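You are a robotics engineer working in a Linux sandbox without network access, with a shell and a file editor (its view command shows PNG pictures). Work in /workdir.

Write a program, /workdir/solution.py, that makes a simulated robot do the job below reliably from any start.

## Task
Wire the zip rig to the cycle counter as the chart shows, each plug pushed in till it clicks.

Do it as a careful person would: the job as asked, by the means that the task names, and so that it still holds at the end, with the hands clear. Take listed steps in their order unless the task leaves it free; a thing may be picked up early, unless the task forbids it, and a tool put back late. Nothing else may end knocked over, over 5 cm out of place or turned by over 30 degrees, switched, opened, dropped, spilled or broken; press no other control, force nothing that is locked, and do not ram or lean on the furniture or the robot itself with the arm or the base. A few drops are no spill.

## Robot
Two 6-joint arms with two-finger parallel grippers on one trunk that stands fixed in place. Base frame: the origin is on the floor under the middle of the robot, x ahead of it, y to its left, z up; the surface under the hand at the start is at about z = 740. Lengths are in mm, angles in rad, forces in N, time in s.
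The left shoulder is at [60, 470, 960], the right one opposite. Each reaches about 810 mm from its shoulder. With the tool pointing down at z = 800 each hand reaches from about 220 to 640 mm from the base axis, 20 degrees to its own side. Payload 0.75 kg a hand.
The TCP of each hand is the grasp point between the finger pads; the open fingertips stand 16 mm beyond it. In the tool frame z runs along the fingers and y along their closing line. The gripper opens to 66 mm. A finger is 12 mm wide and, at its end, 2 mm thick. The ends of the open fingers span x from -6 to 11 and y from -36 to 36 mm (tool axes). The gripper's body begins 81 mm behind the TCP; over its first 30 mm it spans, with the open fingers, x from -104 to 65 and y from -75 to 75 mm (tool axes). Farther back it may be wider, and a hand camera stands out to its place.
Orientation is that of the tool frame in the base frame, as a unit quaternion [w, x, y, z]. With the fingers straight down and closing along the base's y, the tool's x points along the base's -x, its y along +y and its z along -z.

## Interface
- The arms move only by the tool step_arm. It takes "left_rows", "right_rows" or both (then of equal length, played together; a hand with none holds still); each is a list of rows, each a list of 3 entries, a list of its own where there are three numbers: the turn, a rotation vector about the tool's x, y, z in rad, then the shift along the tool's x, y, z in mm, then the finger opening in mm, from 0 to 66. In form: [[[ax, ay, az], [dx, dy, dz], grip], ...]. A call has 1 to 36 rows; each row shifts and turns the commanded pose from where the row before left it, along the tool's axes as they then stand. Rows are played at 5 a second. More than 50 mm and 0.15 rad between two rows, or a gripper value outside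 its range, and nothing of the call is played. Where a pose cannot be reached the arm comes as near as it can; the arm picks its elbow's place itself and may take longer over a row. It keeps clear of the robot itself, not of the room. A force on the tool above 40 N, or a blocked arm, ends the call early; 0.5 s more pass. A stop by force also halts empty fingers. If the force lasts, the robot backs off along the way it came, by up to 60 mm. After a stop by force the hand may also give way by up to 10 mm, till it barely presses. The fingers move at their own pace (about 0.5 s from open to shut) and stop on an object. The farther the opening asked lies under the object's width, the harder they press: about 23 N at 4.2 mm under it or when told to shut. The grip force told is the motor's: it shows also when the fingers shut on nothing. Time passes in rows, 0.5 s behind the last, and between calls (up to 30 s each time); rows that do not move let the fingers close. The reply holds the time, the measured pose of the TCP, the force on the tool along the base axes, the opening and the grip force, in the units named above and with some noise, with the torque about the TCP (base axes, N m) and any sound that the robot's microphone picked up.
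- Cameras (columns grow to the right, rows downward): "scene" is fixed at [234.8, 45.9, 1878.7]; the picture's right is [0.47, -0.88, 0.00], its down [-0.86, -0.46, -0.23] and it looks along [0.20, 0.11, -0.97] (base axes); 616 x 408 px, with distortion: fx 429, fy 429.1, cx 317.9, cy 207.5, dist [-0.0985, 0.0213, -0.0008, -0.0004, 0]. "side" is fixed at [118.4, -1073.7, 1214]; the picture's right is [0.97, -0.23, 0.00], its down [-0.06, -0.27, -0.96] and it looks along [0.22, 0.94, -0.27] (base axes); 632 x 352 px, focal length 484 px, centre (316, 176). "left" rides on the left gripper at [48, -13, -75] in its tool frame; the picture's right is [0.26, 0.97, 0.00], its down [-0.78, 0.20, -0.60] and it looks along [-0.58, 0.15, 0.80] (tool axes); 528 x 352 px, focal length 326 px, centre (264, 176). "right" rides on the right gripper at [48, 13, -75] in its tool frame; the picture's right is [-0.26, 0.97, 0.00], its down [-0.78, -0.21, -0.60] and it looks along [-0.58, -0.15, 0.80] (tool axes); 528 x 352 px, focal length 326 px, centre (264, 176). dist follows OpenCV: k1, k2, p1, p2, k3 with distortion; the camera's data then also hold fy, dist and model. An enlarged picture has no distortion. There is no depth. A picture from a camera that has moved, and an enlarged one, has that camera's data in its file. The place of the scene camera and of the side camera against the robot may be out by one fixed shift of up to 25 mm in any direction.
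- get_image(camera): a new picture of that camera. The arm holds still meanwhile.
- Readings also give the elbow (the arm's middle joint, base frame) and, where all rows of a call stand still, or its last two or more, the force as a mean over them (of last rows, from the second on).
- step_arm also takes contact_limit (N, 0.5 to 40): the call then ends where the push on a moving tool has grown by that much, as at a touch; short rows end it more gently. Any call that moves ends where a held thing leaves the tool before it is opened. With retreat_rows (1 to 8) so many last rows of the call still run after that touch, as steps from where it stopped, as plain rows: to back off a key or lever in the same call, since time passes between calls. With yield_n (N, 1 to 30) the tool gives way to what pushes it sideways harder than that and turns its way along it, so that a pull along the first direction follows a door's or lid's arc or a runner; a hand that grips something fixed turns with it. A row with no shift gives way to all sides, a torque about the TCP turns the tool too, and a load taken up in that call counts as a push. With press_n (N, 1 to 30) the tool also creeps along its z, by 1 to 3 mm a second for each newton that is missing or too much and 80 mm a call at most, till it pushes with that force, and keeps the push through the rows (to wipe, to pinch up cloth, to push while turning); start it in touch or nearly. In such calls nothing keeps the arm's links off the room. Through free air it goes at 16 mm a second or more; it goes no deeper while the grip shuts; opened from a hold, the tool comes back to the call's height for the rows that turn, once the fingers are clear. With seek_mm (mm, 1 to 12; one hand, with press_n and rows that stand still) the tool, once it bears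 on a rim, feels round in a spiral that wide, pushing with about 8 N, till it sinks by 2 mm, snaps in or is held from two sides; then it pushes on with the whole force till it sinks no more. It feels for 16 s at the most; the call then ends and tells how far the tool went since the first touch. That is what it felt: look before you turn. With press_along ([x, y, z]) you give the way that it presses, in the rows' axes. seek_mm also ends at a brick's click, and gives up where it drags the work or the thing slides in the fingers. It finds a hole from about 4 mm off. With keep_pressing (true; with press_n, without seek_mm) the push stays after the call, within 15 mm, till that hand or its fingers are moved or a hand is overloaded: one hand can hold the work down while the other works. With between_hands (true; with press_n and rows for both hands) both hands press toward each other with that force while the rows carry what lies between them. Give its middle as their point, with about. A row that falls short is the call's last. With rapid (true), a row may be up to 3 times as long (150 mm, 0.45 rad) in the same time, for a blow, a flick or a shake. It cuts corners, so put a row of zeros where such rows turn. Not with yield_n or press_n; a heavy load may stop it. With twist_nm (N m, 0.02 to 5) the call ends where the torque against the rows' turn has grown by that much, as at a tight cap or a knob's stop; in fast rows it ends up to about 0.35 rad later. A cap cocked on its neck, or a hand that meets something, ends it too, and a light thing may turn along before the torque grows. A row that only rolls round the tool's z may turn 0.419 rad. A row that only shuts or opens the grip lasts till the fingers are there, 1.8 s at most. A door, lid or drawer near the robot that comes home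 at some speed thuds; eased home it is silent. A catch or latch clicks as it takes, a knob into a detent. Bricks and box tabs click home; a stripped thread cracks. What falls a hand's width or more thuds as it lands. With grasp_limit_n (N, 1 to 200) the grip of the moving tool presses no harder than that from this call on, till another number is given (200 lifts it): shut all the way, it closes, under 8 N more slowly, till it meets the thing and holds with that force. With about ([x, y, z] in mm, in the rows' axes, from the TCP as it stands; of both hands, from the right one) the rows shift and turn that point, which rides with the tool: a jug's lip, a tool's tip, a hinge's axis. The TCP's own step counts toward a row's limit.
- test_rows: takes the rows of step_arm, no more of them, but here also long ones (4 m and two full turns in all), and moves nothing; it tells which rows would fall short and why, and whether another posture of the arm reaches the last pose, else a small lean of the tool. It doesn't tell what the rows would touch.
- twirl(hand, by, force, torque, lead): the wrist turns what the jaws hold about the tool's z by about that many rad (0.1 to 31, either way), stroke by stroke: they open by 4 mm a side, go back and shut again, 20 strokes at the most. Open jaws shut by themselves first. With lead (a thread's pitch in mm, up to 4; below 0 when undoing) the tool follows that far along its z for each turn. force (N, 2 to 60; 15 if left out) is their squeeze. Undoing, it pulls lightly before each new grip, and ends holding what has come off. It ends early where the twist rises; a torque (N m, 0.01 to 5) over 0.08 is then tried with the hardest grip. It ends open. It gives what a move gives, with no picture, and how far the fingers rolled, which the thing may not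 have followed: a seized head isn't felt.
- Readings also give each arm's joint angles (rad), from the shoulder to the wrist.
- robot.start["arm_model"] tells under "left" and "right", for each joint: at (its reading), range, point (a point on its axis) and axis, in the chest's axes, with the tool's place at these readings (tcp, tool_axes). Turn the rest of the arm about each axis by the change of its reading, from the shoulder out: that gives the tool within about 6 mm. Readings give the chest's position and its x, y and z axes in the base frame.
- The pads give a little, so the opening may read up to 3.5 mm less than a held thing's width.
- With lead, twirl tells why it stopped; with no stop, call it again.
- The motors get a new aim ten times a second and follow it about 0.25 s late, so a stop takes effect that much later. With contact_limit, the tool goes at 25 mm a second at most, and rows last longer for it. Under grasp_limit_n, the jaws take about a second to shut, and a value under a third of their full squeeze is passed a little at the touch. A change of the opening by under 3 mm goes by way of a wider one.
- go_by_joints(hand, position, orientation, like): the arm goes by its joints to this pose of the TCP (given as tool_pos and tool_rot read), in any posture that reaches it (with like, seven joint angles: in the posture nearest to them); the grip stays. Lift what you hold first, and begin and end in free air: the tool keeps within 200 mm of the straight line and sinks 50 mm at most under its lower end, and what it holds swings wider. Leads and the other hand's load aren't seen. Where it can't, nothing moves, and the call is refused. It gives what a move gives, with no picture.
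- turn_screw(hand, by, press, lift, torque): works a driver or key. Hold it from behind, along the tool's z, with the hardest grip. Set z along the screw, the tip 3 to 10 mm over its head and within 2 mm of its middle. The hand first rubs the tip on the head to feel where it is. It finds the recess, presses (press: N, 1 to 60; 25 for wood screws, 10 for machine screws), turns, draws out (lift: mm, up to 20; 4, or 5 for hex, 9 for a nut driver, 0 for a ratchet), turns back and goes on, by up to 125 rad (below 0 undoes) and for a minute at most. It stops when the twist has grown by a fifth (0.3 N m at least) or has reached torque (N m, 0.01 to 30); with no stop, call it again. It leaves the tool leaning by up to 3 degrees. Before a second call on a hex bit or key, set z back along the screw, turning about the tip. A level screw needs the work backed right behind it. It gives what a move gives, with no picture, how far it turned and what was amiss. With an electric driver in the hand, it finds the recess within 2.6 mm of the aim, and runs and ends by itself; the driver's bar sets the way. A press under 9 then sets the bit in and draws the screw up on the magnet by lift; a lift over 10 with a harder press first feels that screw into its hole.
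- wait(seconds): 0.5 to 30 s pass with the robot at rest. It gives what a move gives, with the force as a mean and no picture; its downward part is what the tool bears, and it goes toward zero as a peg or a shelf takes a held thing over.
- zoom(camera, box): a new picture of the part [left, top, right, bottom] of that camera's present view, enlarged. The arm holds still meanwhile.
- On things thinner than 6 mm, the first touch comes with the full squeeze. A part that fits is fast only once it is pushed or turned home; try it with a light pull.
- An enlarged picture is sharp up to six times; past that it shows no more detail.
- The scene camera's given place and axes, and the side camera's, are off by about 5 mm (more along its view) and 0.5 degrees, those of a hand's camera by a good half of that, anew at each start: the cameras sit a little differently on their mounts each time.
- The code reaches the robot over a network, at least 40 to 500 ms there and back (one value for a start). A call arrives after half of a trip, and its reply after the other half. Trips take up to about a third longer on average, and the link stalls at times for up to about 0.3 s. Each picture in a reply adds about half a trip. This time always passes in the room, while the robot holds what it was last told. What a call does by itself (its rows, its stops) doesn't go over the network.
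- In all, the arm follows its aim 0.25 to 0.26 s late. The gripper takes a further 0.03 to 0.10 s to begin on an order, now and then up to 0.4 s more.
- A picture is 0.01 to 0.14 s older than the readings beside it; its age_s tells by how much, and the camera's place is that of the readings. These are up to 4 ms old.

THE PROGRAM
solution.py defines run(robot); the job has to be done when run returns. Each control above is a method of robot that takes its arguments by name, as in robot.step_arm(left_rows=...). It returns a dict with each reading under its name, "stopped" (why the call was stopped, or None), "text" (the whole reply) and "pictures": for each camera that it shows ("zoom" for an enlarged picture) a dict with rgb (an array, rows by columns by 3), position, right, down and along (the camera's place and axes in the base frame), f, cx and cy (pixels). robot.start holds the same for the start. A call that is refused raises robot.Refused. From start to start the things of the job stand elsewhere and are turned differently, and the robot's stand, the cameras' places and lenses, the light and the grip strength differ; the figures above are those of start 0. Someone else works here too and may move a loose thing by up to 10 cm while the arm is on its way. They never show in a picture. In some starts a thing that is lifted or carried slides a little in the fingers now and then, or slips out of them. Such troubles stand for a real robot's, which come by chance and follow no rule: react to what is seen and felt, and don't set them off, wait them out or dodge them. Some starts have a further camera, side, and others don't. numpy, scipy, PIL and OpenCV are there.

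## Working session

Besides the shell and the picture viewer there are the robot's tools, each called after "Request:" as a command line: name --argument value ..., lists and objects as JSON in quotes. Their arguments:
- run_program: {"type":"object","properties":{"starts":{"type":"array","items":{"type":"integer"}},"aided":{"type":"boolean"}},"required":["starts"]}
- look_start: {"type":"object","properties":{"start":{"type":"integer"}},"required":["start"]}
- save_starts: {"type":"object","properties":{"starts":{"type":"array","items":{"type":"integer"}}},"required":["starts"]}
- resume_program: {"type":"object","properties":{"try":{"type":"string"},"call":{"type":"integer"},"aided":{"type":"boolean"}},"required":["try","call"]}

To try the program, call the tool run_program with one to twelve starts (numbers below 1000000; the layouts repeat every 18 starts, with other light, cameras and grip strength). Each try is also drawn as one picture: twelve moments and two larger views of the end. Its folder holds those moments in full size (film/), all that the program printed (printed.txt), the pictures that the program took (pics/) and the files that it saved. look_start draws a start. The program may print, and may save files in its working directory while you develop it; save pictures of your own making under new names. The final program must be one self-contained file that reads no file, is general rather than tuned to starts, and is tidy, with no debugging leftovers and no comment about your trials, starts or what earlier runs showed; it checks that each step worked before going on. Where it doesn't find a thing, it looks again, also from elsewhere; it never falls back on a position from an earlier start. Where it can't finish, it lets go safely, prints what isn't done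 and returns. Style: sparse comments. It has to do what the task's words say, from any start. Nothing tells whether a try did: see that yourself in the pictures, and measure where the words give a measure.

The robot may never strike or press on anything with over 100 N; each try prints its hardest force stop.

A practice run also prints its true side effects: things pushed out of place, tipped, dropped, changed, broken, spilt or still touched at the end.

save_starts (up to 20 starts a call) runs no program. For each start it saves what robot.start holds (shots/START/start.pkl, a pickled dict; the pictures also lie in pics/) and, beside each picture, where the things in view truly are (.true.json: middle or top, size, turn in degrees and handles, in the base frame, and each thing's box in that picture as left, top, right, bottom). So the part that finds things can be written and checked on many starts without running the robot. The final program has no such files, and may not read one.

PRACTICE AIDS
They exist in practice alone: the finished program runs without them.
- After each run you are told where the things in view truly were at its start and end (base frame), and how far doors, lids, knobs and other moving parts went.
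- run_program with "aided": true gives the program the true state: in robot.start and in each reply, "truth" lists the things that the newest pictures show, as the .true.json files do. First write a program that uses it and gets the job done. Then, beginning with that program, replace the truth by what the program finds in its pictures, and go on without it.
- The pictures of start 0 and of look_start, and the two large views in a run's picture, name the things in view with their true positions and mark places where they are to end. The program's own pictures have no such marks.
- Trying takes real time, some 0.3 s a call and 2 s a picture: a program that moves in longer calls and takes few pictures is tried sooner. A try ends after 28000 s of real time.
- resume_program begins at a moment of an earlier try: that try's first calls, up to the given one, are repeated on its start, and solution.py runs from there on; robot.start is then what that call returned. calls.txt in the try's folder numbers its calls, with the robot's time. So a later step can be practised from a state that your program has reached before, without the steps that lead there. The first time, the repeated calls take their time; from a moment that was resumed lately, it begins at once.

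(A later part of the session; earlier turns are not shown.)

View /workdir/w/m.png

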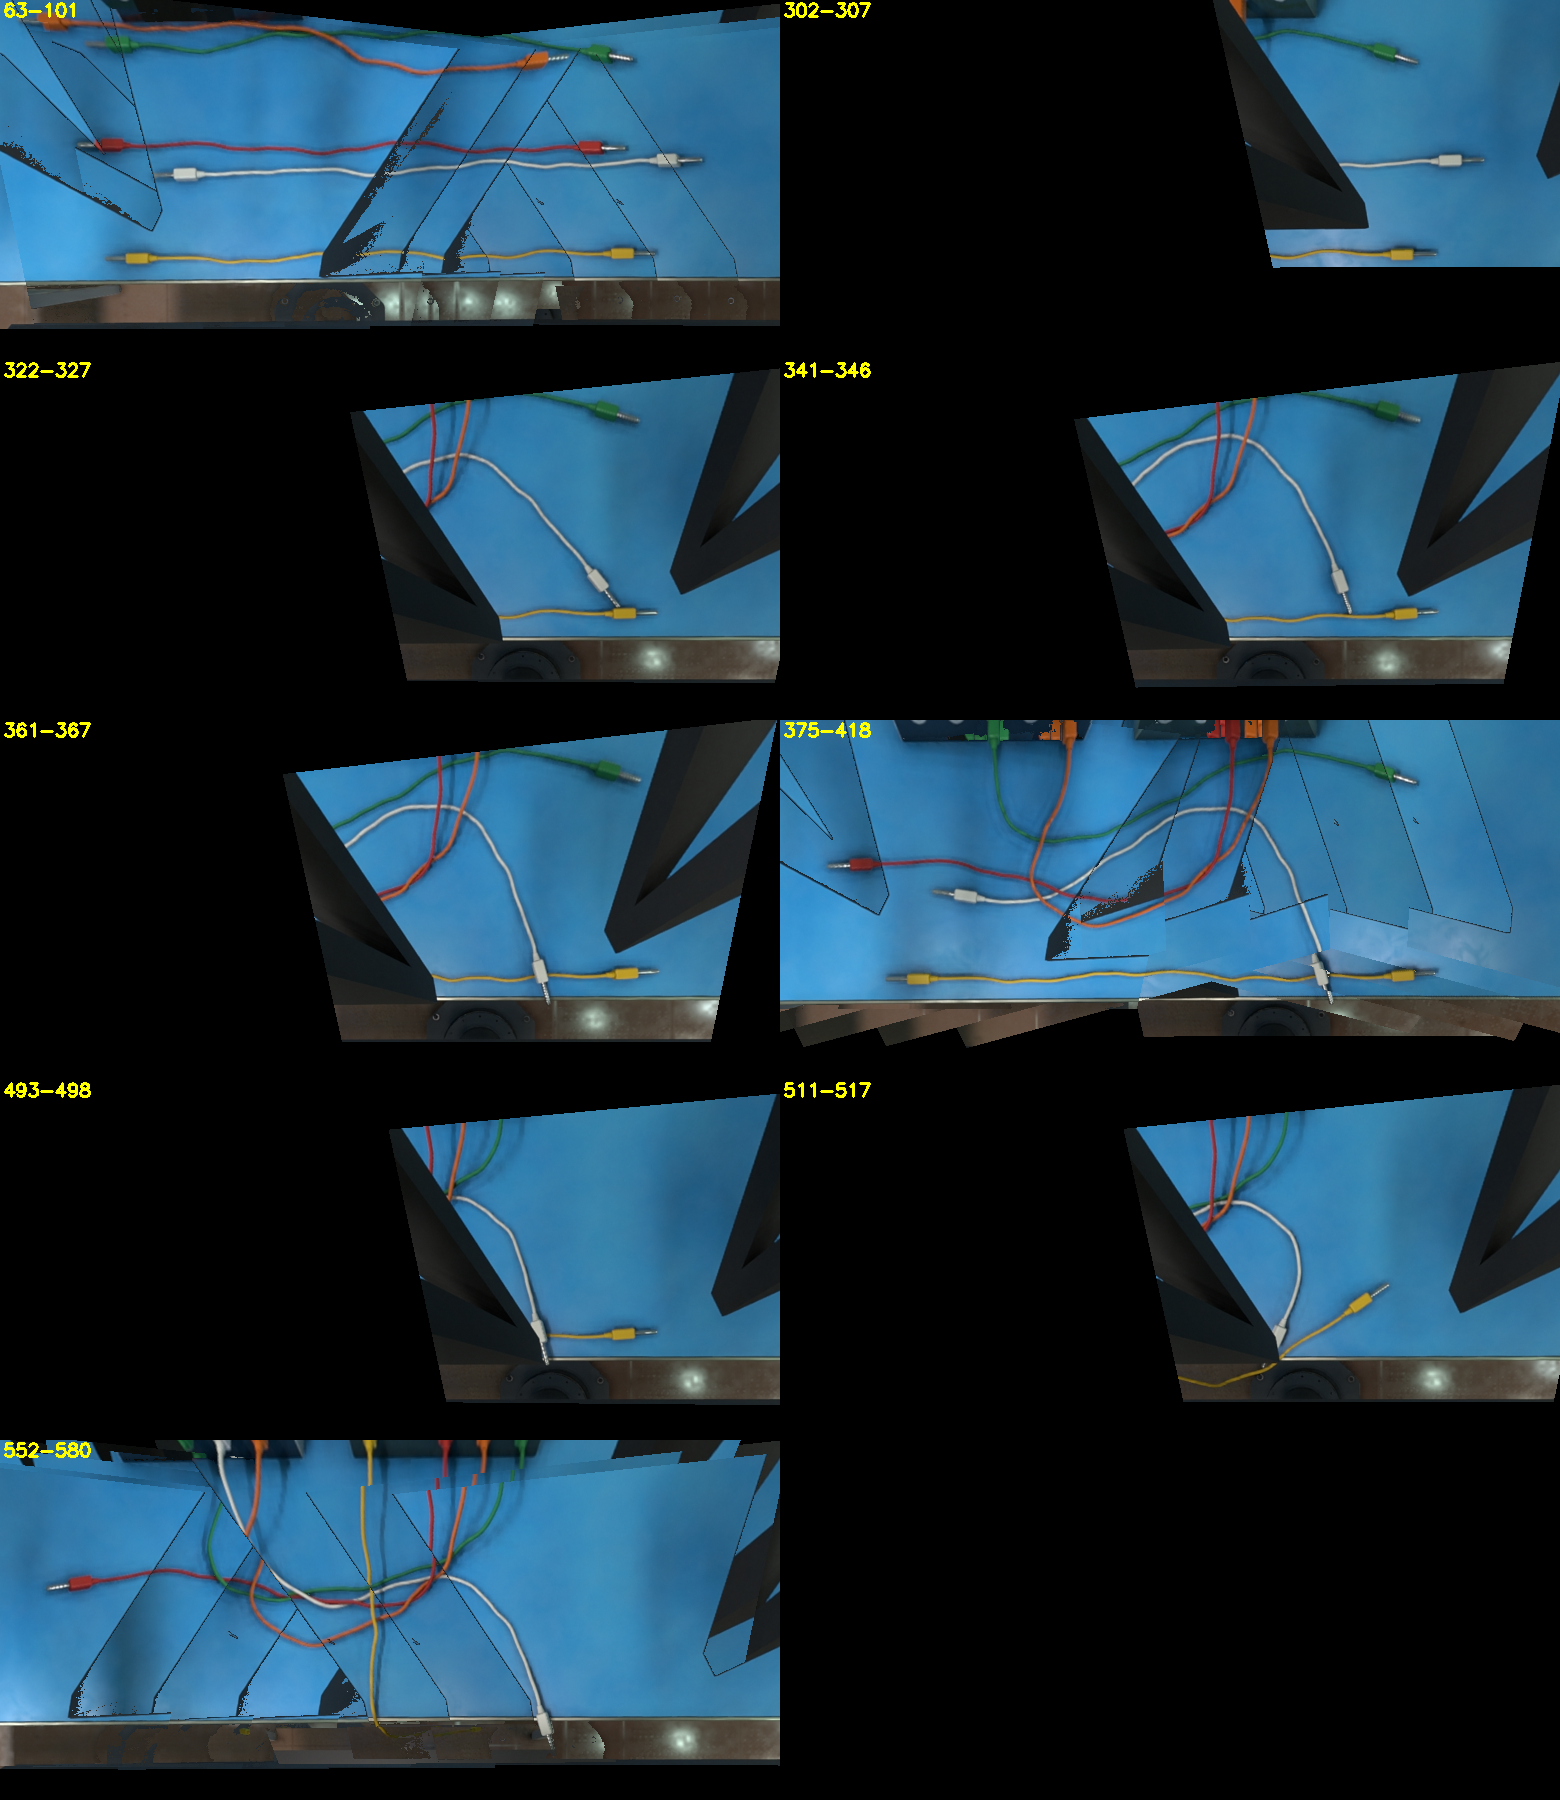

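```bash
cd /workdir; ls; wc -l src/*; cat src/i_plan.py
```

```text
__pycache__
dev
mk.sh
mkfinal.py
pics
runs
shots
solution.py
src
start0
w
   51 src/a_geom.py
  239 src/b_arm.py
  104 src/c_panel.py
  250 src/d_plug.py
   78 src/e_chart.py
  187 src/g_room.py
  104 src/h_push.py
  147 src/i_plan.py
  397 src/j_job.py
    4 src/k_run.py
   44 src/x_dbg.py
 1605 total


BACK_OFF = 36.0
TILTS = 30, 22, 38


@dataclass(eq=False)
class Grip:
    """A way to take a plug. Unless it is direct, the plug is only moved to a better place."""

    arm: Arm
    part: Part
    hold: Plug
    direct: bool
    cost: float


class Planner:
    def __init__(self, arms, room):
        self.arms, self.room = arms, room

    def route(self, arm, p, R, hold=None, then=()):
        """A way to this pose over whatever stands on the table, or None."""
        a, Ra = arm.pose()
        least = min(4, self.room.clearance(a, Ra, arm.opening, hold) - 1)
        drawn_in = min([panel.x for panel in self.room.panels], default=500) - 120
        for near, height, far in itertools.product((280, STAND_FRONT), (815, 860, 930), (1000, drawn_in)):
            up, over = (np.maximum(v, [-1000, -1000, height]) for v in (a, p))
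            leave, arrive = (np.r_[np.clip(v[0], near, far) if v[2] < 900 else v[0], v[1:]] for v in (up, over))
            path = [arm.q]
            for via in ((up, Ra), (leave, Ra), (arrive, R), (over, R), (p, R)):
                goal = arm.ik(*via)
                if abs(goal - path[-1]).max() > 2e-3:
                    path += arm.line(path[-1], goal, 25 if hold else 40)
            free = all(arm.at_ease(q, 0.4) and self.room.clearance(*arm.pose(q), arm.opening, hold) > least
                       for q in path[1:])
            if free and arm.allows(path + [arm.ik(*pose) for pose in then]):
                return path[1:] or path
        return None

    def push_cost(self, arm, hold, socket, roll, spare=1.0):
        """How awkward it is for this hand to push the plug home, rolled so about its pin; infinite if it can't."""
        poses = [tool_pose(socket.plug_at(depth, roll), hold) for depth in (Push.STAND_OFF, PIN_LENGTH + 2 * spare)]
        joints = [arm.ik(*pose) for pose in poses]
        if not all(arm.at_ease(q, spare) and abs(q[3]) < 1.6 - 0.3 * spare
                   and self.room.clearance(*pose, 20) > 4 * spare - 3 for q, pose in zip(joints, poses)):
            return np.inf
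        bend = arm.give(joints[1], socket.mouth, socket.axis)
        across = max(0, -arm.side * socket.mouth[1])
        return abs(roll) / 25 + 150 * np.linalg.norm(bend) + across / 30 + max(0, 1 - joints[1][2])

    def best_push(self, arm, hold, socket, spare=1.0):
        """The least cost, and its roll."""
        return min((self.push_cost(arm, hold, socket, roll, spare), roll)
                   for roll in -arm.side * np.array([-10, 0, 10, 18, 25, 30, 35]))

    def pushers(self, socket):
        """The costs of the hands and tilts that suit this socket. After failures, less will do."""
        costs = {(arm, tilt): self.best_push(arm, hold_for(socket.colour, tilt), socket)[0]
                 for arm in self.arms for tilt in TILTS}
        return {way: cost for way, cost in costs.items() if cost < min(costs.values()) + 2 + len(socket.failures) / 2}

    def turns_well(self, arm, hold, socket, plug, goal):
        """Whether the wrist, carrying the plug to the goal, turns it the way that doesn't loop its lead."""
        halfway = np.mean([arm.ik(*tool_pose(place, hold)) for place in (plug, goal)], axis=0)
        meant = heading((socket.winding(plug) + socket.winding(goal)) / 2)
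        return in_room(hold, *arm.pose(halfway)).axes[:, 0] @ meant[:, 0] > 0

    def grips(self, plug, socket):
        """The ways to take this plug, best first."""
        kinds = [(BY_BODY, tilt, lean, 0) for tilt in TILTS for lean in (0, 8, 15)]
        kinds += [(BY_BODY, tilt, lean, yaw) for tilt in (10, 0, -10) for lean in (0, 8, 15, 18) for yaw in (0, 180)]
        if plug.score > CLEAR:  # the width between the fingers doesn't tell these parts from a cable
            kinds += itertools.product((BY_BOOT, BY_PIN), (0, 15), (0, 12, 18, 24, 30), (0,))
        kinds += [(part, tilt, -lean, yaw) for part, tilt, lean, yaw in kinds if lean]
        pushes, grips = self.pushers(socket), []
        for arm, (part, tilt, lean, yaw) in itertools.product(self.arms, kinds):
            hold = hold_for(plug.colour, tilt, lean, part, yaw)
            p, R = tool_pose(levelled(plug), hold)
            gap = gap_to_stand(arm, p, R, part.opening)
            if (gap > -2 and arm.reaches(p, R) and arm.reaches(p - BACK_OFF * R[:, 2], R)
                    and self.room.clearance(p, R, part.opening) > 4):
                push = pushes.get((arm, tilt), np.inf)
                if push < np.inf and not self.turns_well(arm, hold, socket, levelled(plug), socket.plug_at(0)):
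                    push = np.inf
                cost = min(push + abs(tilt - 30) / 30, 8 + abs(tilt) / 15 + yaw / 90 + 2 * (part is not BY_BODY))
                cost += abs(lean) / 5 + max(0, 8 - gap) + 150 * self.room.crowding(plug, part)
                cost += sum(3 * (old.part is part) + 3 * np.allclose(old.hold.axes, hold.axes)
                            for old in socket.failures if old)
                grips.append(Grip(arm, part, hold, push < np.inf, cost))
        return sorted(grips, key=lambda grip: grip.cost)

    def free_spot(self, arm, plug, hold, socket):
        """A bare place where this hand can lay the plug, and from which it can be plugged in; or None."""
        takers = [(other, hold_for(plug.colour, tilt)) for other, tilt in self.pushers(socket)]
        anchors = [s.mouth for s in self.room.sockets if s.seated and s.colour == plug.colour]
        axes = heading(socket.side * np.clip(socket.side * socket.winding(plug), 40, 75))
        under = patch(range(-40, 51, 5), range(-21, 22, 3))
        spots = [Plug(plug.colour, np.array([x, y, REST_Z]), axes, score=0.7)
                 for x in np.arange(285, socket.panel.x - 110, 6)
                 for y in plug.centre[1] + np.arange(-420, 421, 30) if abs(y) < 630]
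        spots.sort(key=lambda spot: 3000 * self.room.share(self.room.clutter, spot, under)
                   + np.linalg.norm(spot.centre - plug.centre)
                   + sum(5 * max(0, np.linalg.norm(spot.centre - anchor) - 520) for anchor in anchors))

        def taken_from(spot, taker, usual):
            p, R = tool_pose(spot, usual)
            return (all(taker.reaches(p - taker.side * slack * Y, R) for slack in (0, 40))
                    and self.turns_well(taker, usual, socket, spot, socket.plug_at(0)))

        for spot in spots:
            p, R = tool_pose(spot, hold)
            if (arm.reaches(p, R) and arm.reaches(p + 70 * Z, R) and self.turns_well(arm, hold, socket, plug, spot)
                    and any(taken_from(spot, *taker) for taker in takers)):
                return spot
        return None

    def pairs(self):
        """Each loose plug with its socket. A lead's left end goes to the left box."""
        middle = np.mean([panel.y for panel in self.room.panels])
        for socket in self.room.open_sockets():
            ends = self.room.open_sockets(socket.colour)
            plugs = sorted(self.room.plugs(socket.colour), key=lambda plug: -plug.score)[:len(ends)]
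            plugs.sort(key=lambda plug: -plug.centre[1])
            if len(plugs) == len(ends):
                yield plugs[ends.index(socket)], socket
            elif plugs and (plugs[0].centre[1] > middle) == (socket is ends[0]):
                yield plugs[0], socket

    def buries(self, plug, socket):
        """How many loose plugs of other leads this lead may come to lie on, once it hangs from this socket."""
        ys = [s.mouth[1] for s in self.room.sockets if s.colour == plug.colour and (s.seated or s is socket)]
        front = plug.centre[0] - 130 if len(ys) == 1 else 0
        spans = [other.centre[1] + other.axes[1, 0] * np.array([-25, TIP]) for other in self.room.loose
                 if other.colour != plug.colour and other.centre[0] > front]
        return sum(span.max() > min(ys) - 30 and span.min() < max(ys) + 30 for span in spans)

    def choose(self, arm):
        """The next plug and its socket. Those near the boxes go first, so that no lead is drawn over a loose plug."""
        def cost(pair):
            plug, socket = pair
            other_end = min(p.centre[0] for p in self.room.plugs(plug.colour))
            at_edge = other_end < min(245, plug.centre[0])  # moving this end might shove the other off the table
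            return (100 * len(socket.failures) + 150 * (socket.side != arm.side) + 350 * at_edge - plug.centre[0]
                    + 400 * self.buries(plug, socket) + 4500 * self.room.crowding(plug, BY_BODY))

        return min((pair for pair in self.pairs() if pair[1].tries < 10), key=cost, default=None)
```

```bash
cd /workdir; cat src/j_job.py
```

```text
class Job:
    SEARCH = ((285, 55, 0, CLEAR), (470, 0, 0, CLEAR), (380, 30, -25, 0.55),
              (285, -20, 10, 0.45), (450, 55, 20, 0.45), (540, 0, 0, 0.5))

    def __init__(self, robot):
        self.troubles = Trouble, robot.Refused, np.linalg.LinAlgError, cv2.error
        self.arms = self.left, self.right = Arm(robot, "left"), Arm(robot, "right")
        self.survey = Survey(self.arms)
        self.room = Room(self.survey.panels)
        self.planner = Planner(self.arms, self.room)
        self.out = self.grip = self.held = None

    @contextmanager
    def going_on(self, during):
        try:
            yield
        except self.troubles as trouble:
            print(f"{during}: {trouble}")

    # Moving about

    def park(self, arm):
        p, R = np.array([280.0, 420 * arm.side, 1010]), attitude(0)
        for _ in range(3):
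            with self.going_on("Parking"):
                a, Ra = arm.pose()
                if a[2] < 900 and (path := self.planner.route(arm, p, R)):
                    arm.follow(path)
                elif a[2] < 900:
                    arm.move([np.clip(a[0], 280, 420), a[1], 930], Ra)
                else:
                    arm.crook()
                return arm.swing(arm.ik(p, R))
        raise Trouble(f"the {arm.name} hand doesn't get back to its side")

    def use(self, arm):
        """Only one arm is over the table at a time."""
        if self.out not in (None, arm):
            self.park(self.out)
        self.out = arm
        if not arm.in_step:
            self.park(arm)

    def travel(self, arm, p, R, hold=None):
        path = self.planner.route(arm, p, R, hold)
        if path is None:
            raise Trouble(f"the {arm.name} hand has no clear way")
        arm.follow(path)

    def visit(self, arm, poses):
        """A picture from the first of these poses that the arm gets to, or None."""
        for p, R in poses:
            if arm.reaches(p, R) and p[2] > 810:
                with self.going_on("On the way to a look"):
                    self.use(arm)
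                    if path := self.planner.route(arm, p, R):
                        arm.follow(path)
                        arm.grip(66)
                        return arm.view()
        return None

    # Looking

    def sight_sockets(self, arm, target, distance, inward, pitch, roll):
        view = self.visit(arm, [arm.viewpoint(np.array(target), distance, -inward * arm.side, pitch, roll * arm.side)])
        if view:
            self.survey.add(view)

    def find_panels(self):
        panels = self.survey.panels
        for (x, pitch), y in itertools.product(((570, 27), (570, 40), (510, 33)),
                                               (335, 25, 260, 100, 410, -50, 180, -130)):
            if len(panels) < 2 and not any(abs(panel.y - y) < 130 for panel in panels):
                self.sight_sockets(self.left, (x, y, SOCKET_Z), 350, 0, pitch, 0)
        if len(panels) != 2:
            raise Trouble("the two rows of sockets weren't found")
        panels.sort(key=lambda panel: -panel.y)

    def calibrate(self, arm):
        """Sights the sockets from many sides, which shows how the arm and its camera are out."""
        left_box, right_box = self.survey.panels
        for way in ((250, -25, 35, 0), (250, 15, 25, 12), (280, 0, 35, 0),
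                    (290, -15, 25, 0), (300, 30, 40, 0), (320, 20, 30, 0)):
            if arm is self.left and self.survey.count(arm, left_box) < 3:
                self.sight_sockets(arm, left_box.middle, *way)
        for way in ((340, 0, 25, 0), (340, 15, 40, 12), (340, 30, 45, 0), (340, 30, 17, -12), (250, 45, 17, 0),
                    (250, 45, 40, -12), (250, 15, 25, -12), (250, 0, 17, 12), (300, -25, 35, 0)):
            self.sight_sockets(arm, right_box.middle, *way)
        for way in itertools.product((300, 380), (10, 35, -10), (22, 33), (0,)):
            if self.survey.count(arm, right_box) < 5:
                self.sight_sockets(arm, right_box.middle, *way)
        note("sightings", arm.name, self.survey.count(arm, left_box), self.survey.count(arm, right_box))  # DBG
        if self.survey.count(arm) < 3:
            raise Trouble(f"the {arm.name} camera doesn't show the sockets")

    def read_chart(self):
        panels, labels = self.survey.panels, socket_labels(self.survey)
        middle = (panels[0].middle + panels[1].middle) / 2 + [150, 0, 170]
        for arm, shift, inward in itertools.product((self.right, self.left), (0, 70, -70), (20, 0)):
            target, yaw = middle + shift * Y, -inward * arm.side
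            view = self.visit(arm, [arm.viewpoint(target, distance, yaw, pitch, aside=(0.24, 0.13))
                                    for distance in (500, 470, 440) for pitch in (5, 15)])
            colours = view and read_chart(view, panels, labels)
            note("chart", arm.name, shift, inward, bool(view), colours)  # DBG
            if colours:
                self.room.sockets = [Socket(panels[i // 5], i % 5, 1 if i < 5 else -1, colour)
                                     for i, colour in enumerate(colours)]
                return
        raise Trouble("the chart couldn't be read")

    def overlook(self, arm, x, y, twist=0, least=CLEAR):
        """Notes what lies round this place on the table."""
        sight = unit(np.array([0, 0, 16]) - arm.eye)
        target = np.array([max(x, 285), y, TABLE])
        turns = [attitude(twist - yaw * arm.side, tilt) for yaw in (15, 45) for tilt in (-22, -8, 8)]
        view = self.visit(arm, [(target - R @ (arm.eye + far * sight), R) for R in turns for far in (350, 290)])
        if view:
            self.room.note(view, least)

    def look_at(self, x, y):
        self.overlook(self.left if y > 60 else self.right, x, y)

    def sweep(self, *strips):
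        """Places from which to look over these strips of the table."""
        for x, shift, twist, least in strips:
            for arm in sorted(self.arms, key=lambda arm: arm is not self.out):
                for y in range(140, 620, 110) if arm is self.left else range(-30, -500, -110):
                    yield arm, x, y + shift, twist * arm.side, least

    def see_hold(self, arm, hold, socket):
        """How the plug really sits in the fingers, and how far the socket lies from where it was taken to be."""
        guess = in_room(hold, *arm.pose())
        view = arm.close_view(np.r_[guess.centre + BOOT @ guess.axes.T, socket.mouth + RING @ socket.panel.axes.T])
        plug = fit_held(view, guess, arm.width)
        if plug.score < 0.55:
            raise Trouble("it isn't seen in the fingers")
        note("covered", pin_covered(view, plug))  # DBG
        if pin_covered(view, plug) > 0.35 and len(socket.failures) < 4:
            raise Trouble("a lead hangs over its pin")
        offset = ring_offset(view, socket.mouth, socket.panel.axes, plug)
        note("hold", plug.score, guess.axes.T @ (plug.centre - guess.centre), np.degrees(turn_vector(guess.axes.T @ plug.axes)), "ring", offset)  # DBG
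        return in_tool(plug, view.tcp, view.tool), offset

    # Handling

    def approach(self, plug, socket):
        """Brings a hand over the plug. Returns its grip, and the spot to lay the plug on if it must be regripped."""
        for grip in self.planner.grips(plug, socket)[:20]:
            spot = None if grip.direct else self.planner.free_spot(grip.arm, levelled(plug), grip.hold, socket)
            if grip.direct or spot:
                self.use(grip.arm)
                grip.arm.grip(grip.part.opening)
                p, R = tool_pose(levelled(plug), grip.hold)
                if path := self.planner.route(grip.arm, p - BACK_OFF * R[:, 2], R, then=[(p, R)]):
                    grip.arm.follow(path)
                    return grip, spot
        raise Trouble("no hand gets to it")

    def grasp(self, grip, plug):
        arm = grip.arm
        arm.grip(BY_BODY.opening)
        view = arm.view()
        seen = fit_plug(view, likeness(view, plug.colour), plug, LYING * [1, 1, 2, 5, 2, 1], (8, 6, 4, 2, 1, 0.6))
        self.room.forget(plug)
        note("pre", seen.score, seen.centre, seen.centre - plug.centre, seen.yaw - plug.yaw)  # DBG
        if seen.score < (min(0.55, plug.score - 0.1) if grip.part is BY_BODY else 0.55):
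            raise Trouble("it isn't where it was seen")
        self.take(arm, *tool_pose(levelled(seen), grip.hold), grip.part, seen.on_edge and grip.part is BY_BODY)
        self.held = grip.hold
        return levelled(seen)

    def take(self, arm, p, R, part, on_edge):
        arm.grip(part.opening)
        arm.move(p - 20 * R[:, 2], R, step=10, within=1.5, tries=3)
        note("gap", gap_to_stand(arm, p, R, arm.opening))  # DBG
        arm.follow(arm.line(arm.q, arm.ik(p, R), 6), learn=False)
        note("down", R.T @ (arm.pose()[0] - p), arm.force)  # DBG
        if np.linalg.norm(arm.pose()[0] - p) > 6:
            raise Trouble("the fingers didn't get down beside it")
        arm.grip(0)
        note("width", arm.width)  # DBG
        if not -3.5 < arm.width - part.width < (6 if on_edge else 1.7):
            raise Trouble("the fingers didn't close on it alone")

    def lift(self, arm, plug, tangled):
        """Draws the plug out from under whatever is over it, and up."""
        p, R = tool_pose(plug, self.held)

        def room_above(back):
            return min(8, *(self.room.clearance(p - back * X + rise * Z, R, arm.width, self.held)
                            for rise in range(20, 80, 8)))

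        behind = p - 50 * plug.axes[:, 0] + Z
        if (tangled and arm.reaches(behind, R) and gap_to_stand(arm, behind, R, arm.width) > 4
                and self.room.clearance(behind, R, arm.width, self.held) > 4):
            note("slide")  # DBG
            p = behind
            arm.move(p, R, step=10)
        back = max((0, 25, 50, 75), key=room_above)
        if back:
            note("back", back)  # DBG
            arm.move(p - back * X + 4 * Z, R, step=12)
        arm.move(p - back * X + 35 * Z, R, step=12)

    def let_go(self, arm):
        """Opens a little, and draws the fingers back along their length."""
        if arm.opening == 0:
            arm.grip(arm.width + 7)
        self.held = None
        p, R = arm.pose()
        arm.move(p - BACK_OFF * R[:, 2], R, step=10)

    def lay_down(self, arm, spot):
        p, R = tool_pose(spot, self.held)
        self.travel(arm, p + 25 * Z, R, self.held)
        arm.move(p + 15 * Z, R, step=10, within=2, tries=3)
        arm.follow(arm.line(arm.q, arm.ik(p + 1.5 * Z, R), 6), learn=False)
        note("laid", arm.pose()[0] - p, arm.width, arm.force)  # DBG
        self.let_go(arm)
        self.room.loose.append(spot)

    def lower(self, arm):
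        """Brings the held plug down to the table where it is, so that it doesn't fall when let go."""
        p, R = arm.pose()
        plug = in_room(self.held, p, R)
        lowest = np.r_[p + fingers(arm.width) @ R.T, plug.centre + np.r_[BODY, PIN] @ plug.axes.T][:, 2].min()
        low = p - max(0, lowest - TABLE - 3) * Z
        if (arm.at_ease(arm.ik(low, R), 0.3) and gap_to_stand(arm, low, R, arm.width) > 0
                and self.room.clearance(low, R, arm.width, self.held) > 2):
            arm.move(low, R, step=10)

    def stand_off(self, arm, socket):
        """Brings the held plug before its socket, rolled as suits the arm."""
        for spare in (1, 0.6, 0.3):
            cost, socket.roll = self.planner.best_push(arm, self.held, socket, spare)
            if cost < np.inf:
                note("roll", socket.roll, cost, spare)  # DBG
                return self.travel(arm, *tool_pose(socket.plug_at(Push.STAND_OFF, socket.roll), self.held), self.held)
        raise Trouble("it sits badly in the fingers")

    def plug_in(self, arm, socket):
        self.held = squared(self.held)
        self.stand_off(arm, socket)
        for _ in range(2):
            self.held, offset = self.see_hold(arm, self.held, socket)
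            if self.planner.push_cost(arm, self.held, socket, socket.roll, spare=0.3) == np.inf:
                self.stand_off(arm, socket)
                self.held, offset = self.see_hold(arm, self.held, socket)
            socket.push = Push(arm, self.held, socket, offset)
            socket.push.line_up()
            if self.push_home(socket):
                return
        raise Trouble("it doesn't click in")

    def push_home(self, socket):
        """A plug is let go only once it has clicked. Otherwise it is drawn out again."""
        push, arm = socket.push, socket.push.arm
        socket.seated = push.drive()
        if socket.seated:
            self.let_go(arm)
            p, R = arm.pose()
            arm.move(p + 20 * Z, R)
        else:
            push.withdraw()
        return socket.seated

    def recover(self, socket):
        """Sets down what is held, takes the hand off the table and looks what lies there."""
        arm = self.out
        plug = self.held and in_room(self.held, *arm.pose())
        socket.doubtful = (bool(plug and socket.push)
                           and socket.panel.depth(plug.centre + TIP * plug.axes[:, 0]) > Push.ENTERED)
        with self.going_on("Laying it down"):
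            if plug and arm.width > 2 and not socket.doubtful:
                if spot := self.planner.free_spot(arm, plug, self.held, socket):
                    self.lay_down(arm, spot)
        with self.going_on("Lowering it"):
            if self.held and arm.width > 2 and not socket.doubtful:
                self.lower(arm)
        x, y, z = arm.pose()[0]
        with self.going_on("Letting go"):
            if arm.opening == 0 or z < 800:
                self.let_go(arm)
        self.look_at(min(x, socket.panel.x - 90), y)

    def serve(self, socket, plug):
        self.look_at(plug.centre[0] - 30, plug.centre[1])
        near = [p for p in self.room.plugs(plug.colour) if np.linalg.norm(p.centre - plug.centre) < 150]
        if not near:
            return
        plug = max(near, key=lambda p: p.score)
        self.grip, spot = self.approach(plug, socket)
        grip = self.grip  # DBG
        note("grip", grip.arm.name, grip.part.at, np.degrees([np.arctan2(grip.hold.axes[2, 0], -grip.hold.axes[0, 0]), np.arcsin(grip.hold.axes[1, 2])]), grip.direct, grip.cost, "clutter", self.room.crowding(plug, grip.part), self.room.overlaid(plug))  # DBG
        arm, tangled = self.grip.arm, self.room.overlaid(plug) or len(socket.failures) % 2
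        self.lift(arm, self.grasp(self.grip, plug), tangled)
        if spot:
            note("spot", spot.centre, spot.yaw)  # DBG
            self.lay_down(arm, spot)
            socket.failures = [None] * len(socket.failures)
        else:
            self.plug_in(arm, socket)

    def revisit(self, socket):
        """Looks closely at a socket. A plug that sticks in it but isn't home is taken and pushed again."""
        push, arm = socket.push, socket.push.arm
        p, R = push.pose(PIN_LENGTH - 5)
        note("revisit", socket.index, socket.colour)  # DBG
        self.use(arm)
        arm.grip(BY_BODY.opening)
        self.travel(arm, p - BACK_OFF * R[:, 2], R)
        plug = socket.find_plug(arm.view())
        socket.seated = bool(plug) and socket.depth(plug) > (26 if socket.seated else 28)
        if plug and not socket.seated:
            self.take(arm, *push.pose(socket.depth(plug)), BY_BODY, on_edge=True)
            self.held = push.hold
            if not self.push_home(socket):
                self.plug_in(arm, socket)

    def attempt(self, step, socket, *more):
        self.grip, socket.doubtful = None, False
        try:
            step(socket, *more)
        except self.troubles as trouble:
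            print(f"{socket.colour} plug: {trouble}")
            socket.failures.append(self.grip)
            self.recover(socket)

    # The job

    def wire(self):
        """A plug that has gone missing is sought first, lest other leads come to lie over it."""
        search, given_up = self.sweep(*self.SEARCH), 0
        while self.room.open_sockets():
            pair = self.planner.choose(self.out)
            if (not pair or self.room.missing() > given_up) and (place := next(search, None)):
                note("search", self.room.missing(), place[1:])  # DBG
                self.overlook(*place)
                continue
            if not pair:
                break
            (plug, socket), given_up = pair, self.room.missing()
            socket.tries += 1
            note("==", socket.index, socket.colour, plug.centre, round(plug.yaw), socket.mouth)  # DBG
            self.attempt(self.serve, socket, plug)
            for _ in range(2):
                if socket.doubtful:
                    self.attempt(self.revisit, socket)
            if socket.seated:
                search = self.sweep(*self.SEARCH)
            elif socket.tries in (4, 7):
                for place in self.sweep((350, 0, 15, CLEAR)):
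                    self.overlook(*place)

    def inspect(self):
        """Looks over both boxes, and closely at any socket that doesn't show as it should."""
        for arm, panel in zip(self.arms, self.room.panels):
            view = self.visit(arm, [arm.viewpoint(panel.middle - 20 * X, distance, -inward * arm.side, 50)
                                    for inward in (0, 20, 35) for distance in (260, 300)])
            for socket in self.room.sockets:
                if view and socket.panel is panel and socket.push:
                    plug = socket.find_plug(view)
                    if not (socket.seated and plug and socket.depth(plug) > 26.5):
                        self.attempt(self.revisit, socket)

    def work(self):
        for arm in (self.right, self.left):
            self.park(arm)
        self.find_panels()
        for arm in self.arms:
            self.calibrate(arm)
        self.read_chart()
        for place in self.sweep((285, 0, 0, CLEAR)):
            self.overlook(*place)
        note([(p.colour, p.centre.round().tolist(), round(p.yaw), round(p.score, 2)) for p in self.room.loose], self.survey.panels)  # DBG
        for _ in range(3):
            self.wire()
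            self.inspect()
            if not self.room.open_sockets():
                break

    def run(self):
        with self.going_on("Stopped"):
            self.work()
        with self.going_on("At the end"):
            if self.out:
                self.out.grip(max(self.out.opening, BY_BODY.opening))
                self.park(self.out)
        for socket in self.room.open_sockets():
            box = "left" if socket.side > 0 else "right"
            print(f"Not done: no {socket.colour} plug in socket {socket.index + 1} from the left on the {box} box.")
        if not self.room.sockets:
            print("Not done: no lead is plugged in.")
        elif not self.room.open_sockets():
            print("All ten plugs are home.")
```

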